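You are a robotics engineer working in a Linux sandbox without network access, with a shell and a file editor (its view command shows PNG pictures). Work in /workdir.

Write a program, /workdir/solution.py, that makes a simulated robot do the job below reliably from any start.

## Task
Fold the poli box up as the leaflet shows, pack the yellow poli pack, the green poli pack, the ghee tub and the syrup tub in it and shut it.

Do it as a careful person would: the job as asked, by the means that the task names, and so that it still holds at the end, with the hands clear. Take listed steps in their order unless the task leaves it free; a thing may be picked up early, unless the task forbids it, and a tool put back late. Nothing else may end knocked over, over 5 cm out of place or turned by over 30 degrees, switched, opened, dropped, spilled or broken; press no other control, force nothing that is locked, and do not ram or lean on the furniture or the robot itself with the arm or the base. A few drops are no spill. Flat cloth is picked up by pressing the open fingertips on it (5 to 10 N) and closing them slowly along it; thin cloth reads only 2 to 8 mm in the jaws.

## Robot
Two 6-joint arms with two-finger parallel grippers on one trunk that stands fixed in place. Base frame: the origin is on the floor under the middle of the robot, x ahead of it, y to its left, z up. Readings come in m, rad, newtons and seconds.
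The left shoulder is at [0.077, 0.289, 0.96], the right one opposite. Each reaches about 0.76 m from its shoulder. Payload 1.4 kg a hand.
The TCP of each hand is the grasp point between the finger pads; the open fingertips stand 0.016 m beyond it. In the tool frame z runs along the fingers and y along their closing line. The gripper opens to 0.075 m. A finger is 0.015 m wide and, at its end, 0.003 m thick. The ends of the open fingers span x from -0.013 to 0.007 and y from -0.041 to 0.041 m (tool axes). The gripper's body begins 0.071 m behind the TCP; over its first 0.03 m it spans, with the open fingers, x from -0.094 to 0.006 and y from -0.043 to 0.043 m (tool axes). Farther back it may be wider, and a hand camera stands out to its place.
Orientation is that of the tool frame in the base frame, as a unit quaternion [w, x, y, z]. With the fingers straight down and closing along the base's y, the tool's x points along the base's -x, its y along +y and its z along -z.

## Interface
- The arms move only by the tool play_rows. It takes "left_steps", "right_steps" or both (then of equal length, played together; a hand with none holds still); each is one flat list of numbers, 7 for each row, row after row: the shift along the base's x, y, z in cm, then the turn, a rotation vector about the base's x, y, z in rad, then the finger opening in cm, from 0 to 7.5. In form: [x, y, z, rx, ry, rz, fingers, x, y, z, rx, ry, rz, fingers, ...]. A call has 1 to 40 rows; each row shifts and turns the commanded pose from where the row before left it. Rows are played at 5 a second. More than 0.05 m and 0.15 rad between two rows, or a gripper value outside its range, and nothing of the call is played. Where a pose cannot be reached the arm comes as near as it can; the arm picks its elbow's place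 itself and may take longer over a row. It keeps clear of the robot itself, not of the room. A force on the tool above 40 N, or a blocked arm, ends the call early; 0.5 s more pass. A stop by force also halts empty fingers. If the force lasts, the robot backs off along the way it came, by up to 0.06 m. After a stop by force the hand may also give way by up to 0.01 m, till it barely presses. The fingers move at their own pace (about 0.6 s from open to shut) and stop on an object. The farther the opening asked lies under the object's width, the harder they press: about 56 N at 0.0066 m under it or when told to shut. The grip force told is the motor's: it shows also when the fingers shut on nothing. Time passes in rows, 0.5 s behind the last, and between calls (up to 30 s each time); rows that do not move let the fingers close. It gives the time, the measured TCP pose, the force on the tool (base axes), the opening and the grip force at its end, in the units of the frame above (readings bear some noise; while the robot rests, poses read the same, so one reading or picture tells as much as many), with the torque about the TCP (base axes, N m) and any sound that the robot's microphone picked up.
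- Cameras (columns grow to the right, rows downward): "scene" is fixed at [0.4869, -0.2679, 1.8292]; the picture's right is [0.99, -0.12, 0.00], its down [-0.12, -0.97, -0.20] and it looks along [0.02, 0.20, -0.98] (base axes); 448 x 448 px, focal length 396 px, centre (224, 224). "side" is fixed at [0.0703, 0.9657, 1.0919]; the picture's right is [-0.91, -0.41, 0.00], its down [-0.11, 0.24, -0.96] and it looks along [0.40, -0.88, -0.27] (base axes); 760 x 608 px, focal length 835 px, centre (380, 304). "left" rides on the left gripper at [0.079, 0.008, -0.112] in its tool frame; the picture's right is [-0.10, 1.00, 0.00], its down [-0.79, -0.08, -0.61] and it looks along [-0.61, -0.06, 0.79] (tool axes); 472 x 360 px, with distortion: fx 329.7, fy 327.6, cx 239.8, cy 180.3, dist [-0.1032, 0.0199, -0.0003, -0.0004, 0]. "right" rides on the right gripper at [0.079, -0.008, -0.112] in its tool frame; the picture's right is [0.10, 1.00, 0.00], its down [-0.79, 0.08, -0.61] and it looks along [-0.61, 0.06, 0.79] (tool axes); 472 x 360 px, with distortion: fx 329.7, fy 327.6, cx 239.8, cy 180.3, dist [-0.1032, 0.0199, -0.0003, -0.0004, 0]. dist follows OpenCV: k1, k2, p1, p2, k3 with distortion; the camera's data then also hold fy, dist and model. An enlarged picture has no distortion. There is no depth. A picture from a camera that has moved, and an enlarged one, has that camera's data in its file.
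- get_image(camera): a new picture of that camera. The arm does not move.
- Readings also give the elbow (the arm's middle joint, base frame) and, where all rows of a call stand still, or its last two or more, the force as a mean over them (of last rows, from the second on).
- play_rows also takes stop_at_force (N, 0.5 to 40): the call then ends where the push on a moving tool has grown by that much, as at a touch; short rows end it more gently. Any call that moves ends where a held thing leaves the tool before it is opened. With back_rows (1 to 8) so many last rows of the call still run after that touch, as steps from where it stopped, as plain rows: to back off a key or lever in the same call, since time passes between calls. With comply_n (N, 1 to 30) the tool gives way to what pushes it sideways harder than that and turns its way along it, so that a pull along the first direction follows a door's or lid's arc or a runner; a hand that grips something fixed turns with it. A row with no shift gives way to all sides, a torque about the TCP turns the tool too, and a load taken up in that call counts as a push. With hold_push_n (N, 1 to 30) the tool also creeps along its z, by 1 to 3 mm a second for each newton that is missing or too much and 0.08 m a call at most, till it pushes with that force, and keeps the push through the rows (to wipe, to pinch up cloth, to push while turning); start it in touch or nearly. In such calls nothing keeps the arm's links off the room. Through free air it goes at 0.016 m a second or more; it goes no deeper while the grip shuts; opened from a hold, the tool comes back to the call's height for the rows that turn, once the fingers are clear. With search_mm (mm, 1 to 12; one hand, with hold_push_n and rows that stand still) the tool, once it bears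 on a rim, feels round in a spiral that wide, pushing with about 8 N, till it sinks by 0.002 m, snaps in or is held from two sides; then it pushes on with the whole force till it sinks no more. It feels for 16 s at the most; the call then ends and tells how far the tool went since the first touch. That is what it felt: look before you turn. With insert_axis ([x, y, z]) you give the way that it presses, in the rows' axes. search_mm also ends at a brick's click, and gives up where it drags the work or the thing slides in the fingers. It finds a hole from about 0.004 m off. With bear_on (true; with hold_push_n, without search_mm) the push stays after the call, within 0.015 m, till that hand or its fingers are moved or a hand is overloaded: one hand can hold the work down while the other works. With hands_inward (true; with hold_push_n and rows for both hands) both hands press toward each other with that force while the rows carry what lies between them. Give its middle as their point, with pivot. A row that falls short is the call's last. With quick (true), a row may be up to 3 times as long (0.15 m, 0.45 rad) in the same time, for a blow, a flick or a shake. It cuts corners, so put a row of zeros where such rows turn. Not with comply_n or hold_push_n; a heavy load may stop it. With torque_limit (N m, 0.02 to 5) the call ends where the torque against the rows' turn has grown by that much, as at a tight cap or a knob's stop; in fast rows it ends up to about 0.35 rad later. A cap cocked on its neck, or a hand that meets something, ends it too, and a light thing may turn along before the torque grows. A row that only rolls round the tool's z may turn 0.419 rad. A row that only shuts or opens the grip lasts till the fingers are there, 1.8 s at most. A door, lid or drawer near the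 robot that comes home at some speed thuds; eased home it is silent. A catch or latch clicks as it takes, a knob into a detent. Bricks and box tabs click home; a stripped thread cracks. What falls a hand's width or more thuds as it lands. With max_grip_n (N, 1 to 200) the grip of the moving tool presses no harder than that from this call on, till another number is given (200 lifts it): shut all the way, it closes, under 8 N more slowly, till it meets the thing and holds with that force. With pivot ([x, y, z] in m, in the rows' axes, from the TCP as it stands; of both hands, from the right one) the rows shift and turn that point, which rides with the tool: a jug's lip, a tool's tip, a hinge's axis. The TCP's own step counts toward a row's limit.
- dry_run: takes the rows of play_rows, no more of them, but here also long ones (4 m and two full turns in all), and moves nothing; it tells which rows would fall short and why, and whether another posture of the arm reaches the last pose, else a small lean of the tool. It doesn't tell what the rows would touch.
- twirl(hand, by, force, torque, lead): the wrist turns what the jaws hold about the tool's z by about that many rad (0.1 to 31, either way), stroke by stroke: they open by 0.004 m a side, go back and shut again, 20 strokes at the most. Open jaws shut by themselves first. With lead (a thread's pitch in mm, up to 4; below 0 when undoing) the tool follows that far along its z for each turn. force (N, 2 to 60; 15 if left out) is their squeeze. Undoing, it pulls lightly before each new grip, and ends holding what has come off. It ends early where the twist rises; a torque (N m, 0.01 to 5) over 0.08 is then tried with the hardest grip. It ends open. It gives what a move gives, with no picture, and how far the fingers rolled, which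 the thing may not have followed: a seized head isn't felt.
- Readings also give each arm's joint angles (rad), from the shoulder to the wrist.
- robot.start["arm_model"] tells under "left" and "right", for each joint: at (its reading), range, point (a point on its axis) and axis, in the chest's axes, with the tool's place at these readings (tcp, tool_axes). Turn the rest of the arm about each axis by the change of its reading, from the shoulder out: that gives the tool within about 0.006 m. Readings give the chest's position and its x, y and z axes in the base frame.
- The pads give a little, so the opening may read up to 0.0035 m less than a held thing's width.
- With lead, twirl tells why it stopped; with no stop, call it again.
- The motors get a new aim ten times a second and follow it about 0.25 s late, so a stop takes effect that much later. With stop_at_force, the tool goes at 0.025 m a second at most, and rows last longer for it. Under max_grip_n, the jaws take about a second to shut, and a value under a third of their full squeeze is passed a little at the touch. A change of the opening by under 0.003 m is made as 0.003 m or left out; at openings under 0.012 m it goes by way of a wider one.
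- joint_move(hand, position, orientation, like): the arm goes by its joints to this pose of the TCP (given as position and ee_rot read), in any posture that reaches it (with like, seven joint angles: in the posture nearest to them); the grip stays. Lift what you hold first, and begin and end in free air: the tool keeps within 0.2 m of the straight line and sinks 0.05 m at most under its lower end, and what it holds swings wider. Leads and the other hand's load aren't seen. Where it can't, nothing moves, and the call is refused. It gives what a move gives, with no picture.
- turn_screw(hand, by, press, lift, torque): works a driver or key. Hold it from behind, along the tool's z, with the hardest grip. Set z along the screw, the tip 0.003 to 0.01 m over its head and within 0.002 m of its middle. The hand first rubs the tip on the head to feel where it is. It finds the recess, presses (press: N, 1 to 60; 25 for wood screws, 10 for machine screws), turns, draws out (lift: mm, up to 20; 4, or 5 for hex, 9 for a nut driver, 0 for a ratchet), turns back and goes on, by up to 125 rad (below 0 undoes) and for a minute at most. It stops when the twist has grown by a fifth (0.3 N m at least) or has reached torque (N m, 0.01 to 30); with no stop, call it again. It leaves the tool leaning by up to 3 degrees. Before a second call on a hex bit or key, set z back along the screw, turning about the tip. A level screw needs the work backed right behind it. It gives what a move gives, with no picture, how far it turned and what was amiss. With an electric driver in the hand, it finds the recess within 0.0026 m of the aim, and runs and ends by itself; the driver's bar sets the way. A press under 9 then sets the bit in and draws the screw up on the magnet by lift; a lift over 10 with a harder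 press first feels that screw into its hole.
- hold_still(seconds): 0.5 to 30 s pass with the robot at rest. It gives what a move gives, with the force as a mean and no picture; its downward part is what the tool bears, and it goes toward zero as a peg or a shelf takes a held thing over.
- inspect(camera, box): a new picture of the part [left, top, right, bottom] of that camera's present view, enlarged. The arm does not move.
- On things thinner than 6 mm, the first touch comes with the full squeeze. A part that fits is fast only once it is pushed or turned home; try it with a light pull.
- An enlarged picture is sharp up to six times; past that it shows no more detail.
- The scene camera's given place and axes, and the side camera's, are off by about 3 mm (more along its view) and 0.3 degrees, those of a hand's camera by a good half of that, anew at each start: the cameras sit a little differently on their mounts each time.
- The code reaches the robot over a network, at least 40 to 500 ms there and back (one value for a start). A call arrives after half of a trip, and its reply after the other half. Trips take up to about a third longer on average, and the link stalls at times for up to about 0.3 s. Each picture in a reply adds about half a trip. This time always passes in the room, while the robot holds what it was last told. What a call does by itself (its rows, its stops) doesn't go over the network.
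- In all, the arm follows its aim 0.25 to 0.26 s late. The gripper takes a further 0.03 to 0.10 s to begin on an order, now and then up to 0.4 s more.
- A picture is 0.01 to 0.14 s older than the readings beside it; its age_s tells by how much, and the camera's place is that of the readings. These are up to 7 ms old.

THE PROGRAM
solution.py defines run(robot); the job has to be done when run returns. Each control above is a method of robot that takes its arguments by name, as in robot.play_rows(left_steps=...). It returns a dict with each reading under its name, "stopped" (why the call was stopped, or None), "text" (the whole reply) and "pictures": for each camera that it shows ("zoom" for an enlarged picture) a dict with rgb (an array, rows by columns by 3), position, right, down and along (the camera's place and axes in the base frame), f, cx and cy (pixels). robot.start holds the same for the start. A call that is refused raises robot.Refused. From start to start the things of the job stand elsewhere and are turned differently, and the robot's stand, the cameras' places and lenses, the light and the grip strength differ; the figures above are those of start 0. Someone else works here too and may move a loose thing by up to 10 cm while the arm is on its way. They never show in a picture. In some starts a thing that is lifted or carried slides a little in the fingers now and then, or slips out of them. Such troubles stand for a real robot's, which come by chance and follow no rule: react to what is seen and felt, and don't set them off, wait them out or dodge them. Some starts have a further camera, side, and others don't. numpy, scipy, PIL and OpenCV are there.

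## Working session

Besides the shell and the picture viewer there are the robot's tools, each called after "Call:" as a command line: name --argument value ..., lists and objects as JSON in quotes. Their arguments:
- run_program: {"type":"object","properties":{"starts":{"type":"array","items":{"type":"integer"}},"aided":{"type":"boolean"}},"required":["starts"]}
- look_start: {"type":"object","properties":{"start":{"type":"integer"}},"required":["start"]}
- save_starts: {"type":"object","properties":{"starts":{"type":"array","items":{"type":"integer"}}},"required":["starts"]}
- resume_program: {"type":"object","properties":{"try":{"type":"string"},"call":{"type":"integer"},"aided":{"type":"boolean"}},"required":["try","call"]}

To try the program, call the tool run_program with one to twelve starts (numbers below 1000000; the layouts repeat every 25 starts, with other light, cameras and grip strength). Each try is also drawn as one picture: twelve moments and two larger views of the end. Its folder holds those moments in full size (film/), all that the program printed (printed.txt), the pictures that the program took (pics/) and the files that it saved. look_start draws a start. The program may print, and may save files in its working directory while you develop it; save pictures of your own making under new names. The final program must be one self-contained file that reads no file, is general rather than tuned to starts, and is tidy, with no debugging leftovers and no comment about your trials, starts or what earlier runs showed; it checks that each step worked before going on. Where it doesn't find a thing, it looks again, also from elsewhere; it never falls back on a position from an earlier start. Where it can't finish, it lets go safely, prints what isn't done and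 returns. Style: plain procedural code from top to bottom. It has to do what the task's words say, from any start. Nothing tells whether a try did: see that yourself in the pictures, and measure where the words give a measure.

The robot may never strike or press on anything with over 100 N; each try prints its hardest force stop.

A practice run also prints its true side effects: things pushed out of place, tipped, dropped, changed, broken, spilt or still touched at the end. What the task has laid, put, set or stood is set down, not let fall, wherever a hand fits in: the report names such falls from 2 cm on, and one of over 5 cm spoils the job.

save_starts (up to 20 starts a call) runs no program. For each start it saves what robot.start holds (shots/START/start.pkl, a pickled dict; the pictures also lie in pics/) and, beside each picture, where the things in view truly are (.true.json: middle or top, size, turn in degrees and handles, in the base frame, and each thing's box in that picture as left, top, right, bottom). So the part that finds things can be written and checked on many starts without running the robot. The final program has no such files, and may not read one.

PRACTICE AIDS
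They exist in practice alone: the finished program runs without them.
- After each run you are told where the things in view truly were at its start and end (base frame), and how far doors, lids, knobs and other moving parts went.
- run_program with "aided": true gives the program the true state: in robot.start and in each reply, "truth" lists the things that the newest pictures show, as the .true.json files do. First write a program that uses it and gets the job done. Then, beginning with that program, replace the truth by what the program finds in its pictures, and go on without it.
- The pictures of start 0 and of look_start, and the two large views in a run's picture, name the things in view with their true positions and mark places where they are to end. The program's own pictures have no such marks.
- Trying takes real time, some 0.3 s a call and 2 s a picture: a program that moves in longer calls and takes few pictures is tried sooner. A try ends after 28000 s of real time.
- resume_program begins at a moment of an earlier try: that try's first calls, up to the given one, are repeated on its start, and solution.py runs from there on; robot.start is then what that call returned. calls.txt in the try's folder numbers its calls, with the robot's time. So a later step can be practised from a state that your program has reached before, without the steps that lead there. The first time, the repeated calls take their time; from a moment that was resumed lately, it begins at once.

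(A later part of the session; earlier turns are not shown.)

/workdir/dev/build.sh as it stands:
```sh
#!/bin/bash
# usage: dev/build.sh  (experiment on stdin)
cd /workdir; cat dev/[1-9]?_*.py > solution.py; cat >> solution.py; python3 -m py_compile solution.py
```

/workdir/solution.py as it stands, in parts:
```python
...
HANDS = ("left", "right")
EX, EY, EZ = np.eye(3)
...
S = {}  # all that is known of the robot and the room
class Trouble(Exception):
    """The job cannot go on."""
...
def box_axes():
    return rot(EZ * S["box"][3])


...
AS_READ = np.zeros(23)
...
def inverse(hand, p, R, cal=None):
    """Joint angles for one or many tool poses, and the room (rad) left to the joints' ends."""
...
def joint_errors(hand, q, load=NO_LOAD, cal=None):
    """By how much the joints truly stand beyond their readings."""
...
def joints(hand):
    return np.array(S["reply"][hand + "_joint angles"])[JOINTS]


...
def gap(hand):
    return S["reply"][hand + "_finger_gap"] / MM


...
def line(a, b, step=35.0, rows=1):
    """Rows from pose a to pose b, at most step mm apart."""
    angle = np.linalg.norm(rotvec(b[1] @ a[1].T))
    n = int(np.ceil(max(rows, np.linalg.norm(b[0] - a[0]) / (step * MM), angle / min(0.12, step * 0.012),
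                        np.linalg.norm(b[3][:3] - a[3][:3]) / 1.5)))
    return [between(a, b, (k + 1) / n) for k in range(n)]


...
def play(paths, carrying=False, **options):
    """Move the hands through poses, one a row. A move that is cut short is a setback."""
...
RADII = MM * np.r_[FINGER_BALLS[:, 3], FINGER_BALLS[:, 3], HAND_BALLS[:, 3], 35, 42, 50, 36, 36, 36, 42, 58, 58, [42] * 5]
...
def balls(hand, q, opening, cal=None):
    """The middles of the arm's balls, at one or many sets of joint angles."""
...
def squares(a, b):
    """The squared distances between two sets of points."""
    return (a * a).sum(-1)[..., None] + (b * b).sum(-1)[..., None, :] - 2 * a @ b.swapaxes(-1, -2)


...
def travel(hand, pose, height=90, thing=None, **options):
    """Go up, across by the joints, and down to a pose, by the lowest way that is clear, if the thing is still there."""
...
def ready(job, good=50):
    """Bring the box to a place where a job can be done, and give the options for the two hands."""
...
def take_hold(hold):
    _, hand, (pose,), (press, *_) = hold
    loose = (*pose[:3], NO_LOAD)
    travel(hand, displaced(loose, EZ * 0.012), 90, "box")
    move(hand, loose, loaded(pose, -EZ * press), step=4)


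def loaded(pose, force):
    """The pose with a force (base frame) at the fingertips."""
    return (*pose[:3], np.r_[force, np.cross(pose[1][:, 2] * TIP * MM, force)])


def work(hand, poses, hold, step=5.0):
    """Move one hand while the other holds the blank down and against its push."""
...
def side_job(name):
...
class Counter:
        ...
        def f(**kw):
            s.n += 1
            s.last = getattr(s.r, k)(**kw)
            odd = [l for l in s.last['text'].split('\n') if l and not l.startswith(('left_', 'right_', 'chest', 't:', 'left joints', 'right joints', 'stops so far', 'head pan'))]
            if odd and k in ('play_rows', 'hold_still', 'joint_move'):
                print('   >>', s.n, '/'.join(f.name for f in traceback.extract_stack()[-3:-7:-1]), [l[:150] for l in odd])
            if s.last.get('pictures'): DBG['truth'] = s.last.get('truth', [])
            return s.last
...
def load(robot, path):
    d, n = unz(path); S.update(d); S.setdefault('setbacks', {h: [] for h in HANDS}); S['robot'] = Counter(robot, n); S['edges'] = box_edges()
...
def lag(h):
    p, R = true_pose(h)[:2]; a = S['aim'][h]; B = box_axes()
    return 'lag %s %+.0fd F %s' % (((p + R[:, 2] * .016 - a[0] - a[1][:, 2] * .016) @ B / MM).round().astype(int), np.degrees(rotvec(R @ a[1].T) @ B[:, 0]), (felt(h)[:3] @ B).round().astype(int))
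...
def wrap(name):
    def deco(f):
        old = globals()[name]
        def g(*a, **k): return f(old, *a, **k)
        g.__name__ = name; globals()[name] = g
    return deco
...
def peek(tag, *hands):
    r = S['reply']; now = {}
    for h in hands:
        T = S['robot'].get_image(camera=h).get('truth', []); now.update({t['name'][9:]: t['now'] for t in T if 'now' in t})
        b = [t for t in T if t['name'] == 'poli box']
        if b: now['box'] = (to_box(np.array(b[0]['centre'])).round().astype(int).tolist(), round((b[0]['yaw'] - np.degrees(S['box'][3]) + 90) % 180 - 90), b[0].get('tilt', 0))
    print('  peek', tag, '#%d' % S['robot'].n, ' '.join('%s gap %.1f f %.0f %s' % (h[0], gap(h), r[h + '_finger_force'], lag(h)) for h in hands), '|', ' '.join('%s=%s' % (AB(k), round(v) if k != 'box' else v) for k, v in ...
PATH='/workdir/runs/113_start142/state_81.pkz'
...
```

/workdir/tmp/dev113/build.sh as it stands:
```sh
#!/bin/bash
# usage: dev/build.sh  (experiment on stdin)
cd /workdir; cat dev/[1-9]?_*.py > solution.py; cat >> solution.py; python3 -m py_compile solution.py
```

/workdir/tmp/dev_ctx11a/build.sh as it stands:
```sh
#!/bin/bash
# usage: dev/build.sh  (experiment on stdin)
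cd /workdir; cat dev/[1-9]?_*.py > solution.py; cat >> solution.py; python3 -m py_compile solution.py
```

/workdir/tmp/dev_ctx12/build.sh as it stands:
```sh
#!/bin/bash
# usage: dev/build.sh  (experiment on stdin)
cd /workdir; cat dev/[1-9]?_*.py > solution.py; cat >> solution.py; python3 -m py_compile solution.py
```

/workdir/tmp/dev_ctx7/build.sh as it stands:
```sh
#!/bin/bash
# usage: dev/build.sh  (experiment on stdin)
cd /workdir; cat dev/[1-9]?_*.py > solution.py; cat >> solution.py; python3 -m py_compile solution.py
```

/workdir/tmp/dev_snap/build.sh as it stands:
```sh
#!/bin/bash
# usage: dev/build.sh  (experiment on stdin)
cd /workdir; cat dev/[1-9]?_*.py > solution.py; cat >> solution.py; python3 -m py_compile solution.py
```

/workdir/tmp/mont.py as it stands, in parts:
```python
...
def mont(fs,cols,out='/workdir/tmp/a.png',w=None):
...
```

```bash
cd /workdir; python3 - <<'E'
import sys; sys.path.insert(0,'tmp')
from mont import mont
mont([f'runs/114_start142/pics/{n}.png' for n in ('161_right','162_left','167_right','168_left','171_right','172_left')],2)
E
ls runs/114_start142/film; sed -n 1,225p dev/20_arm.py
```

```text
00_0s.png
01_20s.png
02_47s.png
03_66s.png
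04_89s.png
05_113s.png
06_141s.png
07_190s.png
08_233s.png
09_291s.png
10_369s.png
11_418s.png

# ---------------------------------------------------------------- the arms
# A pose is (place of the TCP, tool axes, opening in mm, force and moment that the tool exerts), all as they truly are.

JOINTS = [0, 1, 3, 4, 5, 6]
TIP = 16.0  # mm from the TCP to the fingertips
UPPER_ARM, FOREARM, WRIST_LENGTH, ELBOW_OFFSET = 0.264, 0.2523, 0.074, 0.24
WRIST = np.array([-0.044, 0.0, -0.1663])  # where the last two axes meet, in the tool frame
LINK_WEIGHTS = np.array([0.0, 13.7, 9.8, 4.4, 3.9, 6.9])
STIFFNESS = np.array([80.0, 80.0, 80.0, 10.0, 10.0, 10.0])
FRICTION = np.radians(0.22)  # how far a joint trails its command
LOAD_FLEX = np.radians([0, 0.01, 0.1, 0.6, 0.6, 0])  # how far a link gives beyond its motor, per N m
MOST_GIVE = 0.1  # with its command much farther off than this, an arm counts as blocked
NO_LOAD = np.zeros(6)
# An arm's errors: joint offsets, joint flex per N m, shift and turn of the camera on the hand, tilt and shift of the foot.
AS_READ = np.zeros(23)
ARM_GUESS = np.r_[np.radians([0, -0.15, 0.2, 0, 0, 0, 0, 0.05, 0.03, 0.62, 0.9, 0]), 0, 0, 0.001, 0, 0, 0, 0, -0.012, 0, 0, 0.001]
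ARM_DOUBT = np.r_[np.radians([0.45, 0.25, 0.35, 2, 1.5, 2, 1e-3, 0.02, 0.08, 0.12, 0.2, 1e-3]),
                  0.001, 0.0013, 0.0025, 0.002, 0.002, 0.002, 0.004, 0.004, 0.007, 0.003, 0.002]


def mount(hand, cal):
    """The place and axes of an arm's foot, and the sense in which its upright joints turn."""
    cal = S["cal"][hand] if cal is None else cal
    return S["feet"][hand][0] + cal[20:], rot([cal[18], cal[19], 0]), S["feet"][hand][1]


def forward(hand, q, cal=None):
    """The tool's place and axes, and the joints' points and axes, at one or many sets of joint angles."""
    foot, M, side = mount(hand, cal)
    ahead, left, up = M.T
    yaw, lean, bend, pitch, sway, roll = np.moveaxis(q, -1, 0)[..., None]
    h, a = np.cos(yaw) * ahead + np.sin(side * yaw) * left, np.cos(yaw) * left - np.sin(side * yaw) * ahead
    pitch = lean + bend + pitch
    upper, fore, d = (np.sin(t) * h + np.cos(t) * up for t in (lean, lean + bend - ELBOW_OFFSET, pitch))
    n = np.sin(pitch) * up - np.cos(pitch) * h
    z = np.sin(sway) * d + side * np.cos(sway) * a
    y = np.sin(sway) * a - side * np.cos(sway) * d
    c, s = np.cos(roll), np.sin(side * roll)
    R = np.stack([s * y - c * n, c * y + s * n, z], -1)
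    points = foot + np.cumsum(np.stack([0 * h, 0.02 * h, UPPER_ARM * upper, FOREARM * fore, WRIST_LENGTH * d, 0 * h], -2), -2)
    return points[..., 5, :] - R @ WRIST, R, points, np.stack([side * up + 0 * h, a, a, a, -side * n, side * z], -2)


def inverse(hand, p, R, cal=None):
    """Joint angles for one or many tool poses, and the room (rad) left to the joints' ends."""
    foot, M, side = mount(hand, cal)
    wrist, R = (p + R @ WRIST - foot) @ M, M.T @ R
    z, h = R[..., 2], wrist * [1, 1, 0]
    h /= np.linalg.norm(h, axis=-1, keepdims=True)
    a = cross(EZ, h)
    pitch = np.arctan2((z * h).sum(-1), z[..., 2]) % (2 * np.pi)
    d = np.sin(pitch)[..., None] * h + np.cos(pitch)[..., None] * EZ
    v = wrist - WRIST_LENGTH * d - 0.02 * h
    span = np.linalg.norm(v, axis=-1)
    lean = np.arctan2((v * h).sum(-1), v[..., 2]) - np.arccos(
        np.clip((span ** 2 + UPPER_ARM ** 2 - FOREARM ** 2) / (2 * span * UPPER_ARM), -1, 1))
    bend = np.arccos(np.clip((span ** 2 - UPPER_ARM ** 2 - FOREARM ** 2) / (2 * UPPER_ARM * FOREARM), -1, 1))
    n = cross(d, a)
    roll = np.arctan2((R[..., 1] * n).sum(-1), -(R[..., 0] * n).sum(-1))
    q = np.stack([side * np.arctan2(h[..., 1], h[..., 0]), lean, bend + ELBOW_OFFSET, pitch - lean - bend - ELBOW_OFFSET,
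                  np.pi / 2 - side * np.arcsin(np.clip((z * a).sum(-1), -1, 1)), side * roll], -1)
    return q, np.minimum(joint_room(hand, q - (S["cal"][hand] if cal is None else cal)[:6]), (UPPER_ARM + FOREARM - span) * 8)


def joint_room(hand, q):
    return np.minimum(q - S["ranges"][hand][:, 0], S["ranges"][hand][:, 1] - q).min(-1)


def jacobian(hand, q):
    p, _, points, axes = forward(hand, q)
    return np.concatenate([cross(axes, p[..., None, :] - points), axes], -1)


def joint_errors(hand, q, load=NO_LOAD, cal=None):
    """By how much the joints truly stand beyond their readings."""
    cal = S["cal"][hand] if cal is None else cal
    p, R, points, axes = forward(hand, q, cal)
    centres = np.vstack([(points[:4] + points[1:5]) / 2, points[5] + np.outer([0.035, 0.065], R[:, 2])])
    moments = np.cumsum((centres * LINK_WEIGHTS[:, None])[::-1], 0)[::-1]
    weights = np.cumsum(LINK_WEIGHTS[::-1])[::-1]
    torques = (np.cross(moments - points * weights[:, None], -EZ) * axes).sum(1)
    return cal[:6] + cal[6:12] * torques - LOAD_FLEX * (np.c_[np.cross(axes, p - points), axes] @ load)


def joints(hand):
    return np.array(S["reply"][hand + "_joint angles"])[JOINTS]


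def read_pose(hand):
    return np.array(S["reply"][hand + "_position"]), from_quat(S["reply"][hand + "_ee_rot"])


def gap(hand):
    return S["reply"][hand + "_finger_gap"] / MM


def felt(hand):
    """The force and moment that the tool exerts, from how far the joints stay behind their commands."""
    q = joints(hand)
    J = jacobian(hand, q)
    torques = STIFFNESS * (inverse(hand, *S["sent"][hand], AS_READ)[0] - q - S["lead"][hand])
    scale = np.diag([1, 1, 1, 0.05, 0.05, 0.05]) * 20
    A = J @ scale / (STIFFNESS * FRICTION)[:, None]
    return scale @ np.linalg.solve(A.T @ A + np.eye(6), A.T @ (torques / (STIFFNESS * FRICTION)))


def true_pose(hand):
    q = joints(hand)
    return forward(hand, q + joint_errors(hand, q, felt(hand)))[:2]


def rebase(hand):
    """Take up the robot's own view that the hand is commanded to where it stands."""
    S["sent"][hand], S["lead"][hand] = read_pose(hand), np.zeros(6)
    S["aim"][hand] = (*true_pose(hand), S["aim"].get(hand, (0, 0, 75.0))[2], NO_LOAD)
    S["unsure"].add(hand)


def begin(robot):
    start = robot.start
    S.update(robot=robot, reply=start, feet={}, ranges={}, cal={"scene": np.zeros(6)}, aim={}, sent={}, lead={}, unsure=set(),
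             setbacks={hand: [] for hand in HANDS}, clicks=0, alarms=0, room={}, paper={}, sights=[], angles=dict.fromkeys(PANELS, 0.0), goods={}, packed=[], quarters=(0, 1, 3))
    for hand in HANDS:
        model = start["arm_model"][hand]
        S["feet"][hand] = np.add(start["chest position"], [*model["point"][0][:2], 0]), model["axis"][0][2]
        S["ranges"][hand] = np.array(model["range"])[JOINTS]
        S["cal"][hand] = ARM_GUESS.copy()
        rebase(hand)


def between(a, b, s):
    """The pose at the fraction s of the way from a to b."""
    return a[0] + (b[0] - a[0]) * s, rot(rotvec(b[1] @ a[1].T) * s) @ a[1], a[2] + (b[2] - a[2]) * s, a[3] + (b[3] - a[3]) * s


def line(a, b, step=35.0, rows=1):
    """Rows from pose a to pose b, at most step mm apart."""
    angle = np.linalg.norm(rotvec(b[1] @ a[1].T))
    n = int(np.ceil(max(rows, np.linalg.norm(b[0] - a[0]) / (step * MM), angle / min(0.12, step * 0.012),
                        np.linalg.norm(b[3][:3] - a[3][:3]) / 1.5)))
    return [between(a, b, (k + 1) / n) for k in range(n)]


def rows_for(hand, poses):
    """The rows that take a hand through poses, allowing for its errors, its softness and its friction."""
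    (p0, R0), rows = S["sent"][hand], []
    q = inverse(hand, *S["aim"][hand][:2])[0]
    for p, R, opening, load in poses:
        before, q = q, inverse(hand, p, R)[0]
        S["lead"][hand] = np.clip(S["lead"][hand] + 2 * (q - before), -FRICTION, FRICTION)
        give = jacobian(hand, q) @ load / STIFFNESS
        share = min(1.0, MOST_GIVE / (np.linalg.norm(forward(hand, q + give)[0] - p) + 1e-9))
        command = q - joint_errors(hand, q, load * share) + give * share + S["lead"][hand]
        p, R = forward(hand, np.clip(command, S["ranges"][hand][:, 0] + [0, 0, 0.3, 0, 0, 0], S["ranges"][hand][:, 1]), AS_READ)[:2]
        shift, spin = p - p0, rotvec(R @ R0.T)
        shift *= min(1.0, 0.049 / (np.linalg.norm(shift) + 1e-9))
        spin *= min(1.0, 0.148 / (np.linalg.norm(spin) + 1e-9))
        rows += [*(shift * 100), *spin, np.clip(opening / 10, 0, 7.5)]
        p0, R0 = p0 + shift, rot(spin) @ R0
    S["sent"][hand], S["aim"][hand] = (p0, R0), poses[-1]
    return [float(v) for v in rows]


def play(paths, carrying=False, **options):
    """Move the hands through poses, one a row. A move that is cut short is a setback."""
    count, first = max(len(path) for path in paths.values()), 0
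    while first < count:
        rows = range(first, min(first + 40, count))
        steps = {hand + "_steps": rows_for(hand, [path[min(k, len(path) - 1)] for k in rows]) for hand, path in paths.items()}
        reply = S["reply"] = S["robot"].play_rows(**steps, **options)
        S["clicks"] += sum(line.count("click") for line in reply["text"].splitlines() if line.startswith("heard"))
        first += len(rows)
        if reply["stopped"] or "hand out of reach" in reply["text"]:
            for hand in paths:
                rebase(hand)
            row = re.search(r"stopped in row (\d+).*left the tool", reply["text"])
            short = np.array(re.findall(r"short by ([\d.]+) m and ([\d.]+) rad", reply["text"]), float)
            if row and not carrying:
                first = rows[0] + int(row[1])
            elif reply["stopped"] or not len(short) or (short > [0.005, 0.07]).any():
                raise Setback(reply["stopped"] or "a pose was out of reach")


def move(hand, *poses, step=35.0, rows=1, **options):
    path, last = [], S["aim"][hand]
    for pose in poses:
        path += line(last, pose, step, rows)
        last = pose
    play({hand: path}, **options)


def tool(point, axes, opening, at=(0, 0, TIP), force=(0, 0, 0), moment=(0, 0, 0)):
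    """The pose that has the tool's point `at` (mm) at `point` and exerts a force there; all else in the box frame."""
    B, arm = box_axes(), axes @ np.asarray(at, float)
    load = np.r_[B @ force, B @ (cross(arm * MM, np.asarray(force)) + moment)]
    return to_world(np.asarray(point, float) - arm), B @ axes, float(opening), load


def heading(hand, p):
    v = p - S["feet"][hand][0]
    return np.degrees(np.arctan2(v[1], v[0]))


def pose_at(hand, q, opening):
    return (*forward(hand, q)[:2], opening, NO_LOAD)


def swing(hand, q0, q1, opening):
    """Rows that turn the joints evenly from q0 to q1."""
    way = np.linalg.norm(forward(hand, q0)[0] - forward(hand, q1)[0])
    n = int(np.ceil(max(way / 0.03, np.abs(q1 - q0).sum() / 0.16, np.abs(q1 - q0).max() / 0.1, 1)))
    return [pose_at(hand, q0 + (q1 - q0) * (k + 1) / n, opening) for k in range(n)]


def displaced(pose, by):
    return (pose[0] + by, *pose[1:])


def shut(pose):
    return (*pose[:2], 0.0, NO_LOAD)


def raised(pose, height):
    return pose[0] + EZ * max(0.0, TABLE + height * MM - pose[0][2]), pose[1], pose[2], NO_LOAD
```

View /workdir/tmp/a.png

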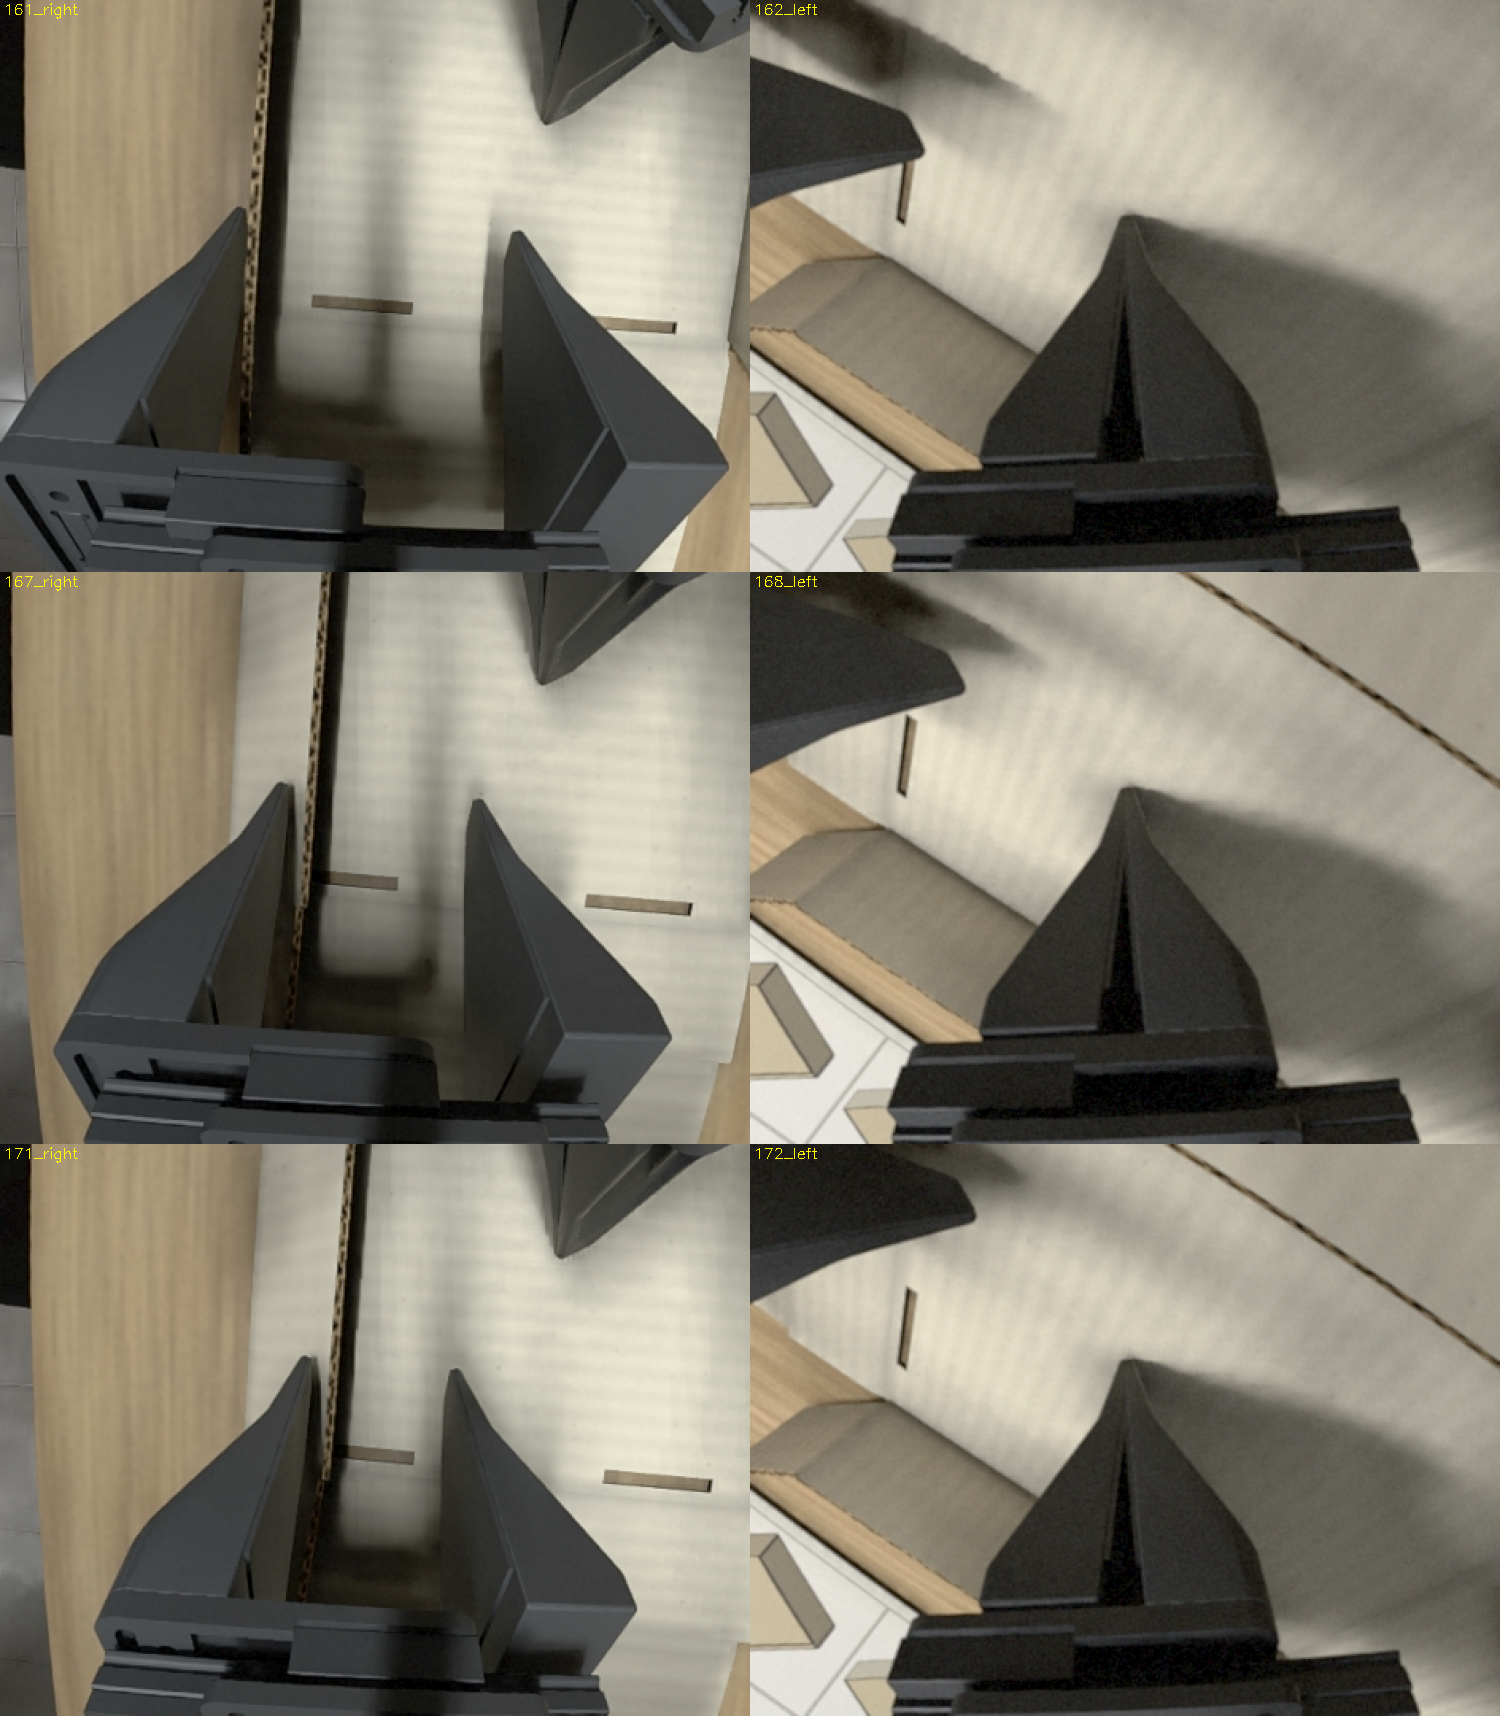

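```bash
cd /workdir; tail -50 runs/114_start142/log.txt | cut -c1-330; cat tmp/x6.py
```

```text
lift_side LS=88 LFE=-15 LBE=-15
  slide box [441, 80, 72] -> [321, 220, 42]
    see box #91 q1.00  d[-2, -2, 0] err[0, -3, 0] RS=89
  ready [320, 218, 42] merit 0 r c12 [-103, -65, 24] t33 r94 l c4 [15, -20, 6] t21 r80 cpu 9
  peek 1 want [ 0.  0. -3.] #100 r gap 75.0 f 0 lag [-7  2  2] +0d F [ 5  0 -7] l gap 0.0 f 40 lag [ 0  1 -2] -0d F [ -1  -2 -11] | LFE=0 LS=7 RS=89 FW=0 BW=0 WT=0 RFE=-43 RBE=-44 IW=0 LBE=0 B=([2, 2, 0], 0, 0)
  peek 2 want [ 2.  0. -2.] #103 r gap 75.0 f 0 lag [-12   0   1] +0d F [ 6  1 -7] l gap 0.0 f 40 lag [-1  0 -2] -0d F [ -1  -1 -10] | LFE=0 LS=7 RS=89 FW=0 BW=0 WT=0 RFE=-43 IW=0 RBE=-44 LBE=0 B=([2, 2, 0], 0, 0)
  peek 3 want [ 4. -0.  1.] #106 r gap 75.0 f 0 lag [ 0 -2  3] +0d F [ 6  1 -1] l gap 0.0 f 40 lag [-2  2 -2] -0d F [ -2  -3 -10] | LFE=0 LS=8 RS=89 FW=0 WT=0 BW=0 RFE=-43 IW=0 RBE=-44 LBE=0 B=([2, 2, 0], 0, 0)
  peek 4 want [ 5. -0.  5.] #109 r gap 75.0 f 0 lag [ 1 -2  5] +0d F [10  1  3] l gap 0.0 f 40 lag [-3  2 -3] -0d F [ -4  -2 -10] | LFE=0 LS=22 RS=89 FW=0 BW=0 WT=0 RFE=-43 IW=0 RBE=-44 LBE=0 B=([2, 2, 0], 0, 0)
  peek 5 want [ 6. -0.  4.] #112 r gap 75.0 f 0 lag [ 1 -4  1] +0d F [8 2 3] l gap 0.0 f 40 lag [-2  2 -3] -1d F [-4 -3 -9] | LFE=0 LS=30 RS=89 FW=0 BW=0 WT=0 RFE=-43 IW=0 RBE=-44 LBE=0 B=([2, 2, 0], 0, 0)
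  peek 6 want [ 6. -0.  3.] #115 r gap 75.0 f 0 lag [ 3 -4  2] +0d F [10  1  2] l gap 0.0 f 40 lag [-2  1 -2] -1d F [ -6  -2 -10] | LFE=0 RS=89 LS=47 FW=0 WT=0 BW=0 RFE=-43 IW=0 RBE=-44 LBE=0 B=([2, 2, 0], 0, 0)
  peek 7 want [6. 0. 1.] #118 r gap 75.0 f 0 lag [13 -3  8] -0d F [10  0  0] l gap 0.0 f 40 lag [-2  1 -2] -0d F [ -6  -2 -10] | LFE=0 RS=89 LS=71 FW=0 WT=0 BW=0 IW=0 RFE=-43 RBE=-44 LBE=0 B=([2, 2, 0], 0, 0)
  peek 8 want [ 6. -0. -0.] #121 r gap 75.0 f 0 lag [11 -2 10] +0d F [11  0 -2] l gap 0.0 f 39 lag [-2  1 -2] -0d F [ -5  -3 -10] | LFE=0 RS=89 LS=81 FW=0 WT=0 BW=0 IW=0 RFE=-43 RBE=-44 LBE=0 B=([2, 2, 0], 0, 0)
  peek 9 want [ 5.  0. -1.] #124 r gap 75.0 f 0 lag [ 7 -1  8] +0d F [16  0 -3] l gap 0.0 f 41 lag [-2  1 -2] -0d F [ -5  -2 -10] | LFE=0 RS=89 LS=90 FW=0 WT=0 IW=0 BW=0 RFE=-43 RBE=-44 LBE=0 B=([2, 2, 0], 0, 0)
  peek 10 want [ 5.  0. -3.] #127 r gap 75.0 f 0 lag [ 9 -2  8] +0d F [16  0 -4] l gap 0.0 f 40 lag [-2  1 -2] -0d F [ -5  -2 -10] | LFE=0 RS=89 FW=0 LS=103 WT=0 IW=0 BW=0 RFE=-43 RBE=-44 LBE=0 B=([2, 2, 0], 0, 0)
  peek 11 want [ 7. -0. -4.] #130 r gap 64.7 f 2 lag [19 -1  0] +0d F [27 -1 -3] l gap 0.0 f 40 lag [-2  0 -2] -1d F [ -4  -3 -10] | LFE=0 FW=0 RS=89 LS=134 WT=0 IW=0 BW=0 RFE=-43 LBE=0 RBE=-44 B=([2, 2, 0], 0, 0)
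  peek 12 want [ 6. -0. -6.] #133 r gap 52.1 f 2 lag [15 -2  1] -0d F [21 -1 -5] l gap 0.0 f 40 lag [-2  2 -3] -0d F [-4 -3 -9] | LFE=-3 FW=0 RS=89 LS=136 WT=0 IW=0 BW=0 RFE=-43 LBE=-3 RBE=-44 B=([3, 1, 0], 0, 0)
  peek 13 want [ 4. -0. -7.] #136 r gap 38.9 f 2 lag [10 -1  3] -0d F [11  0 -7] l gap 0.0 f 40 lag [-2  2 -2] -1d F [ -2  -4 -10] | LFE=-7 FW=0 LS=138 RS=89 WT=0 IW=0 BW=0 RFE=-43 LBE=-7 RBE=-44 B=([3, 1, 0], 0, 0)
   >> 137 _/g/lift_side/attempt ['stopped in row 3 (left hand): the force on the tool passed its limit at 40 N (the readings are from after the stop); the commanded pose is now the mea']
setback: stopped in row 3 (left hand): the force on the tool passed its limit at 40 N (the readings are from after the stop); the commanded pose is now the measured one
    see tray #147 q1.00  d[0, 0, 0]
    see box #148 q0.97  d[4, 8, 1] err[0, -3, -1] LS=77 LFE=1 LBE=-13
@148 done t=417 real=199
@wrap('work')
def _(f, hand, poses, hold, step=5.0):
    if len(poses) < 10: return f(hand, poses, hold, step)
    for k, pose in enumerate(poses):
        path = line(S["aim"][hand], pose, step)
        held = [loaded(hold[2][0], -hold[3][1] * q[3][:3] * [1, 1, 0] - EZ * hold[3][0]) for q in path]
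        play({hand: path, hold[1]: held})
        peek('%d want %s' % (k + 1, (pose[3][:3] @ box_axes()).round()), hand, hold[1])
        if k in (2, 4, 6, 8): side((-60, -30, 20), 0.3)
def run(robot):
    sys.stdout = open('log.txt', 'w', buffering=1)
    load(robot, PATH); name = 'left side'
    try: attempt(lambda: side_job(name), lift_side, {name: 88.0, **dict.fromkeys(ears_of(name), -15.0)}, 42)
    except Exception: traceback.print_exc(file=sys.stdout)
```

```bash
cd /workdir; cat dev/90_dbg.py; cat tmp/SUM; grep -n -i -B3 -A3 'force of\|stopped' runs/113_start14[267]/log.txt | cut -c1-400 | head -70
```

```text
import pickle, time, zlib, sys, traceback
np.set_printoptions(precision=1, suppress=True, linewidth=200)
DBG = dict(q=None, truth=[], T={}, n=0, t0=time.time(), keep=True)
class Counter:
    def __init__(s, r, n=0): s.r = r; s.n = n; s.start = getattr(r, "start", None); s.Refused = getattr(r, "Refused", None)
    def __getattr__(s, k):
        def f(**kw):
            s.n += 1
            s.last = getattr(s.r, k)(**kw)
            odd = [l for l in s.last['text'].split('\n') if l and not l.startswith(('left_', 'right_', 'chest', 't:', 'left joints', 'right joints', 'stops so far', 'head pan'))]
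            if odd and k in ('play_rows', 'hold_still', 'joint_move'):
                print('   >>', s.n, '/'.join(f.name for f in traceback.extract_stack()[-3:-7:-1]), [l[:150] for l in odd])
            if s.last.get('pictures'): DBG['truth'] = s.last.get('truth', [])
            return s.last
        return f
def slim(): return {k: v for k, v in S.items() if k != 'robot'}
def save(tag):
    if DBG['keep']: open(f'state_{S["robot"].n}.pkz', 'wb').write(zlib.compress(pickle.dumps((slim(), S['robot'].n)), 1))
    print('@%d %s t=%.0f real=%.0f' % (S['robot'].n, tag, S['reply'].get('t', 0), time.time() - DBG['t0']))
def unz(path): return pickle.loads(zlib.decompress(open(path, 'rb').read()))
def load(robot, path):
    d, n = unz(path); S.update(d); S.setdefault('setbacks', {h: [] for h in HANDS}); S['robot'] = Counter(robot, n); S['edges'] = box_edges()
AB = lambda n: ''.join(w[0] for w in n.split()).upper()
def ang(A=None): return ' '.join('%s=%.0f' % (AB(k), v) for k, v in (A or S['angles']).items() if abs(v) > .5)
def desc(o):
    if o is None: return None
    p, R = o[2][min(1, len(o[2]) - 1)][:2]; q = inverse(o[1], p, R)[0]
    return '%s c%.0f %s t%d r%d' % (o[1][0], o[0], to_box(p + R[:, 2] * .016).round().astype(int).tolist(), np.degrees(np.arccos(-R[2, 2])), np.degrees(q[5]))
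def lag(h):
    p, R = true_pose(h)[:2]; a = S['aim'][h]; B = box_axes()
    return 'lag %s %+.0fd F %s' % (((p + R[:, 2] * .016 - a[0] - a[1][:, 2] * .016) @ B / MM).round().astype(int), np.degrees(rotvec(R @ a[1].T) @ B[:, 0]), (felt(h)[:3] @ B).round().astype(int))
def bx(b): return np.round(b * [1000, 1000, 0, 57.3])[[0, 1, 3]].astype(int).tolist()
def side(at=(0, 0, 40), size=0.3):
    if 'side' not in S['robot'].start['pictures'] and 'side' not in S: return
    c = camera_of(S.setdefault('side', S['robot'].start['pictures'].get('side'))); P = to_world(at); u = project(c, P); s = size / 2 * c['f'] / ((P - c['position']) @ c['axes'][:, 2])
    H, W = c['rgb'].shape[:2]; s = min(s, H / 2 - 1); u = np.clip(u, s, [W - s, H - s])
    return S['robot'].inspect(camera='side', box=[int(u[0] - s), int(u[1] - s), int(u[0] + s), int(u[1] + s)])
def wrap(name):
    def deco(f):
        old = globals()[name]
        def g(*a, **k): return f(old, *a, **k)
        g.__name__ = name; globals()[name] = g
    return deco
@wrap('track_box')
def _(f, *a): DBG['q'] = f(*a); return DBG['q']
@wrap('locate')
def _(f, *a): r = f(*a); DBG['q'] = r[1]; return r
@wrap('fit_blank')
def _(f, *a): r = f(*a); print('%.2f' % r[2], end=' '); return r
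@wrap('solve_calibration')
def _(f):
    r = f()
    if len(r) > 9: DBG['miss'] = np.round(r).astype(int).tolist()
    return r
@wrap('calibrate')
def _(f, *a): r = f(*a); print('\ncal', r, DBG.get('miss'), bx(S['box']), 'z %.1f' % (S['box'][2] * 1000)); return r
@wrap('measure')
def _(f, name, cam, reach, spin, expected={}):
    start, A = place_of(name).copy(), dict(S['angles']); small = {k: pickle.loads(pickle.dumps(S[k])) for k in ('box', 'angles', 'goods', 'tray', 'paper', 'room', 'cal', 'feet', 'packed')}
    t = time.process_time(); ok = f(name, cam, reach, spin, expected); T = DBG['truth']; p = place_of(name)
    if DBG['keep']: open(f'm_{S["robot"].n}_{AB(name)}.pkz', 'wb').write(zlib.compress(pickle.dumps((small, name, cam, reach, spin, expected, T)), 1))
    s = '    see %s #%d%s%s q%.2f %s d%s' % (AB(name) if name in GOODS else name, S['robot'].n, ' ' + cam['hand'] if 'hand' in cam else '', ' WIDE' * (reach > .1), DBG['q'], '' if ok else 'NO', bx(p - start))
    own = [t for t in T if t['name'] == ('poli box' if name == 'box' else 'poli pack' if 'pack' in name else name)]
    if own:
        t = min(own, key=lambda t: np.linalg.norm(t['centre'][:2] - p[:2])); e = p - np.r_[t['centre'], np.radians(t['yaw'])]
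        e[3] = (e[3] + np.pi / 2) % np.pi - np.pi / 2; s += ' err%s' % bx(e) + (' tilt%d' % t['tilt'] if t.get('tilt') else '')
    if name == 'box':
        now = {t['name'][9:]: t['now'] for t in T if 'now' in t}
        s += ' ' + ' '.join('%s=%.0f%s' % (AB(k), v, '(%.0f)' % now[k] if k in now else '') for k, v in S['angles'].items() if k in expected or abs(v - A[k]) > 3 or abs(v - now.get(k, v)) > 4)
    print(s); return ok
@wrap('ready')
def _(f, *a): t = time.process_time(); w, h = f(*a); print('  ready', bx(S['box']), 'merit %.0f' % DBG['m'], desc(w), desc(h), 'cpu %.0f' % (time.process_time() - t)); return w, h
@wrap('plan')
def _(f, *a): r = f(*a); DBG['m'] = r[0]; return r
@wrap('attempt')
def _(f, job, action, expected, *a): print(action.__name__, ang(expected) if expected else ''); f(job, action, expected, *a); save('done')
@wrap('slide')
def _(f, name, path): print('  slide', name, bx(S[name]), '->', None if path is None else bx(path[-1])); f(name, path)
@wrap('pack_one')
def _(f, name, pick, place): print('pack', name, desc(pick), desc(place), pick[3], place[3]); f(name, pick, place)
for _k, _f in list(STEPS.items()):
    def _g(_f=_f, _k=_k): print('==', _k); globals()[_f.__name__](); save('stage ' + _k)
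    STEPS[_k] = _g
_run = run
@wrap('move')
def _(f, hand, *a, **k):
    if DBG['keep'] and sys._getframe(2).f_code.co_name == 'drag' and len(a) > 2 and a[0][3].any():
        f(hand, *a[:-2], **k); print('      drag', lag(hand)); a = a[-2:]
    f(hand, *a, **k)
@wrap('work')
def _(f, hand, *a): f(hand, *a); print('      work', lag(hand)) if 'sent' in S and DBG['keep'] else 0
def run(robot):
    sys.stdout = open('log.txt', 'w', buffering=1)
    try: _run(Counter(robot))
    except Exception: traceback.print_exc(file=sys.stdout)
    print('END', S['robot'].n, 'real %.0f' % (time.time() - DBG['t0']), ang())
def resume(robot, path, first, last=None):
    sys.stdout = open('log.txt', 'w', buffering=1)
    load(robot, path); names = list(STEPS)
    try:
        for k in names[first:last]: STEPS[k]()
        if last is None: let_go(); tray_home()
    except Exception: traceback.print_exc(file=sys.stdout)
    print('END', S['robot'].n, ang())
def peek(tag, *hands):
    r = S['reply']; now = {}
    for h in hands:
        T = S['robot'].get_image(camera=h).get('truth', []); now.update({t['name'][9:]: t['now'] for t in T if 'now' in t})
        b = [t for t in T if t['name'] == 'poli box']
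        if b: now['box'] = (to_box(np.array(b[0]['centre'])).round().astype(int).tolist(), round((b[0]['yaw'] - np.degrees(S['box'][3]) + 90) % 180 - 90), b[0].get('tilt', 0))
    print('  peek', tag, '#%d' % S['robot'].n, ' '.join('%s gap %.1f f %.0f %s' % (h[0], gap(h), r[h + '_finger_force'], lag(h)) for h in hands), '|', ' '.join('%s=%s' % (AB(k), round(v) if k != 'box' else v) for k, v in now.items()))
#!/bin/bash
for r in "$@"; do echo "$(basename $r): $(grep -E '^(setback|while|tight|Stopped|Not tid|Traceback)' $r/log.txt | sed -E 's/stopped in row [0-9]+ //; s/; the commanded.*//; s/\(the readings.*//; s/the force on the tool passed its limit at//; s/setback: //' | cut -c1-40 | sort | uniq -c | tr -s ' ' | tr '\n' ';') $(grep -E '^[a-z_]+ [A-Z]+=|^pack ' $r/log.txt | awk '{print $1}' | uniq -c | awk '{printf "%s%s ", substr($2,1,4), $1}') $(tail -1 $r/log.txt | grep -o ' BW.*')"; done | cut -c1-260
runs/113_start142/log.txt-27-  slide box [441, 80, 72] -> [321, 220, 42]
runs/113_start142/log.txt-28-    see box #91 q0.99  d[-1, -2, 0] err[-1, -3, -1] RS=89
runs/113_start142/log.txt-29-  ready [320, 218, 41] merit 1 r c12 [-100, -65, 23] t33 r94 l c4 [15, -20, 6] t21 r80 cpu 9
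runs/113_start142/log.txt:30:   >> 98 work/_/g/lift_side ['stopped in row 31 (left hand): the force on the tool passed its limit at 40 N (the readings are from after the stop); the commanded pose is now the me']
runs/113_start142/log.txt:31:setback: stopped in row 31 (left hand): the force on the tool passed its limit at 40 N (the readings are from after the stop); the commanded pose is now the measured one
runs/113_start142/log.txt-32-    see tray #109 q1.00  d[0, 0, 0]
runs/113_start142/log.txt-33-    see box #110 q0.97  d[8, 10, 4] err[-1, -4, 0] LS=15 LFE=-1 LBE=-5
runs/113_start142/log.txt-34-@110 done t=400 real=301
--
runs/113_start146/log.txt-26-  slide tray [620, -162, 59] -> [660, -262, 39]
runs/113_start146/log.txt-27-    see tray #91 q1.00  d[-7, 17, 2]
runs/113_start146/log.txt-28-  ready [376, 85, 47] merit -inf r c11 [-100, -30, 23] t33 r68 l c4 [15, 20, 6] t21 r82 cpu 9
runs/113_start146/log.txt:29:   >> 97 work/_/g/lift_side ['stopped in row 37 (left hand): the force on the tool passed its limit at 40 N (the readings are from after the stop); the commanded pose is now the me']
runs/113_start146/log.txt:30:setback: stopped in row 37 (left hand): the force on the tool passed its limit at 40 N (the readings are from after the stop); the commanded pose is now the measured one
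runs/113_start146/log.txt-31-    see tray #107 q1.00  d[0, 0, 0]
runs/113_start146/log.txt-32-    see box #108 q0.90  d[12, 19, 3] err[-1, 2, 0] LS=69 LFE=1 LBE=-0
runs/113_start146/log.txt-33-@108 done t=418 real=294
--
runs/113_start147/log.txt-42-  slide box [416, 129, 36] -> [396, 209, 26]
runs/113_start147/log.txt-43-    see box #153 q1.00  d[-1, 0, 0] err[1, -1, 0] 
runs/113_start147/log.txt-44-  ready [395, 209, 27] merit 17 r c12 [-97, -65, 23] t33 r107 l c4 [15, -20, 6] t21 r32 cpu 5
runs/113_start147/log.txt:45:   >> 160 work/_/g/lift_side ['stopped in row 33 (left hand): the force on the tool passed its limit at 40 N (the readings are from after the stop); the commanded pose is now the me']
runs/113_start147/log.txt:46:setback: stopped in row 33 (left hand): the force on the tool passed its limit at 40 N (the readings are from after the stop); the commanded pose is now the measured one
runs/113_start147/log.txt-47-    see tray #172 q1.00  d[0, 0, 0]
runs/113_start147/log.txt-48-    see box #173 q0.97  d[25, 23, 6] err[1, -1, 0] LS=67 LFE=-1 LBE=0
runs/113_start147/log.txt-49-    see box #174 q0.96  d[0, 0, 0] err[1, -1, 0] LS=67 LFE=-1 LBE=1
```

```bash
cd /workdir; cat > tmp/x7.py <<'E'
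def raw(tag):
    r = S['reply']; out = tag
    for h in HANDS:
        q = joints(h); c = inverse(h, *S['sent'][h], AS_READ)[0]
        out += ' | %s Fr %s M %s dq %s %s' % (h[0], (np.array(r[h + '_wrist_force']) @ box_axes()).round(), np.round(r[h + '_moment'], 1), np.degrees(c - q).round(1), lag(h))
    b = [balls(h, joints(h) + joint_errors(h, joints(h)), gap(h)) for h in HANDS]
    d = np.sqrt(squares(*b)) - RADII[:, None] - RADII; k = np.unravel_index(d.argmin(), d.shape)
    b = [balls(h, inverse(h, *S['sent'][h], AS_READ)[0], gap(h), AS_READ) for h in HANDS]
    e = np.sqrt(squares(*b)) - RADII[:, None] - RADII; m = np.unravel_index(e.argmin(), e.shape)
    print(out, '| gap %.0f %d,%d sent %.0f %d,%d' % (d.min() * 1000, *k, e.min() * 1000, *m))
@wrap('work')
def _(f, hand, poses, hold, step=5.0):
    if len(poses) < 10: return f(hand, poses, hold, step)
    for k, pose in enumerate(poses):
        path = line(S["aim"][hand], pose, step if k < 11 else 2.0)
        held = [loaded(hold[2][0], -hold[3][1] * q[3][:3] * [1, 1, 0] - EZ * hold[3][0]) for q in path]
        if k < 11:
            play({hand: path, hold[1]: held}); raw('%d' % (k + 1))
        else:
            for j, (a, b) in enumerate(zip(path, held)):
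                try: play({hand: [a], hold[1]: [b]})
                except Setback:
                    raw('STOP'); print(S['reply']['text']); S['robot'].get_image(camera='scene'); peek('stop', *HANDS); return
                raw('%d.%d' % (k + 1, j))
            S['robot'].inspect(camera='scene', box=[60, 40, 260, 240])
    S['robot'].get_image(camera='scene'); peek('end', *HANDS)
    raise Trouble('end')
def run(robot):
    sys.stdout = open('log.txt', 'w', buffering=1)
    load(robot, PATH); name = 'left side'
    try:
        (_, hand, _, stroke), hold = ready(lambda: side_job(name), 42)
        take_hold(hold); travel(hand, stroke[0], 60); work(hand, stroke[1:16], hold)
    except Exception: traceback.print_exc(file=sys.stdout)
E
grep -n 'PATH *=' runs/114_start142/solution.py; (echo "PATH='/workdir/runs/113_start142/state_81.pkz'"; cat tmp/x7.py) | dev/build.sh; ls runs/113_start142/state_81*
```

```text
2705:PATH='/workdir/runs/113_start142/state_81.pkz'
runs/113_start142/state_81.pkz
```

Call:
resume_program --try "113_start142" --call 81 --aided true

```text
start 142: the program ran to its end; ended at 379 s after 27 calls; force stops 1, the hardest at 40 N; side effects: poli box is still touched; poli box left side is still touched; picture: runs/115_start142/film.png
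truly, at the start (base frame, m): poli box middle [0.457, 0.105, 0.741], turned 74.0 degrees; poli pack middle [0.738, -0.088, 0.757], turned -34.0 degrees; poli box inside top [0.455, 0.105, 0.743], turned 74.0 degrees; poli pack middle [0.693, -0.154, 0.757], turned -34.0 degrees; ghee tub middle [0.608, -0.199, 0.759], turned -34.0 degrees; syrup tub middle [0.683, -0.25, 0.759], turned -34.0 degrees; poli box left back ear middle [0.31, 0.026, 0.741], turned to 0.0 degrees (shut 90.0, open 0.0); poli box back wall middle [0.341, 0.138, 0.741], turned to -0.0 degrees (shut 90.0, open 0.0); poli box left lid wing middle [0.198, 0.068, 0.741], turned to 0.0 degrees (shut 90.0, open 0.0); poli box lid middle [0.229, 0.169, 0.741], turned to -0.0 degrees (shut 90.0, open 0.0); poli box left side middle [0.425, -0.007, 0.741], turned to 0.0 degrees (shut 90.0, open 0.0); poli box right back ear middle [0.373, 0.249, 0.741], turned to 0.0 degrees (shut 90.0, open 0.0); poli box right lid wing middle [0.255, 0.272, 0.741], turned to 0.0 degrees (shut 90.0, open 0.0); poli box right side middle [0.488, 0.216, 0.741], turned to 0.0 degrees (shut 90.0, open 0.0); poli box lid flap middle [0.123, 0.199, 0.741], turned to 0.0 degrees (shut 90.0, open 0.0); poli box left front ear middle [0.543, -0.04, 0.741], turned to -0.0 degrees (shut 90.0, open 0.0)
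truly, at the end (base frame, m): poli box middle [0.335, 0.243, 0.742], turned 46.0 degrees; poli pack middle [0.738, -0.088, 0.757], turned -34.0 degrees; poli box inside top [0.333, 0.244, 0.743], turned 46.0 degrees; poli pack middle [0.693, -0.154, 0.757], turned -34.0 degrees; ghee tub middle [0.608, -0.199, 0.759], turned -34.0 degrees; syrup tub middle [0.683, -0.25, 0.759], turned -34.0 degrees; poli box left front ear middle [0.353, 0.085, 0.763], turned to -0.0 degrees (shut 90.0, open 0.0); poli box left side middle [0.264, 0.169, 0.763], turned to 64.8 degrees (shut 90.0, open 0.0); poli box front wall middle [0.422, 0.16, 0.742], turned to 0.0 degrees (shut 90.0, open 0.0); poli box right side middle [0.398, 0.31, 0.766], turned to 89.3 degrees (shut 90.0, open 0.0); poli box wall top middle [0.442, 0.141, 0.742], turned to -0.0 degrees (shut 90.0, open 0.0); poli box inner wall middle [0.461, 0.122, 0.742], turned to -0.0 degrees (shut 90.0, open 0.0); poli box back wall middle [0.247, 0.326, 0.741], turned to 0.0 degrees (shut 90.0, open 0.0); poli box right front ear middle [0.495, 0.245, 0.765], turned to -43.4 degrees (shut 90.0, open 0.0); poli box left back ear middle [0.178, 0.252, 0.763], turned to 0.1 degrees (shut 90.0, open 0.0); poli box right back ear middle [0.329, 0.401, 0.765], turned to -43.6 degrees (shut 90.0, open 0.0)
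truly, parts that move: poli box left back ear turns from 90 (shut) to 0 (open) degrees: 0 at the start, 0 to 0.1 on the way, 0.1 at the end; poli box back wall turns from 90 (shut) to 0 (open) degrees: -0 at the start, -0.1 to -0 on the way, 0 at the end; poli box left lid wing turns from 90 (shut) to 0 (open) degrees: 0 at the start, 0 to 0 on the way, 0 at the end; poli box lid turns from 90 (shut) to 0 (open) degrees: -0 at the start, -0 to -0 on the way, -0 at the end; poli box left side turns from 90 (shut) to 0 (open) degrees: 0 at the start, 0 to 99.5 on the way, 64.8 at the end; poli box right back ear turns from 90 (shut) to 0 (open) degrees: 0 at the start, -43.6 to 0 on the way, -43.6 at the end; poli box right lid wing turns from 90 (shut) to 0 (open) degrees: 0 at the start, 0 to 0 on the way, 0 at the end; poli box right side turns from 90 (shut) to 0 (open) degrees: 0 at the start, 0 to 95.6 on the way, 89.3 at the end
```

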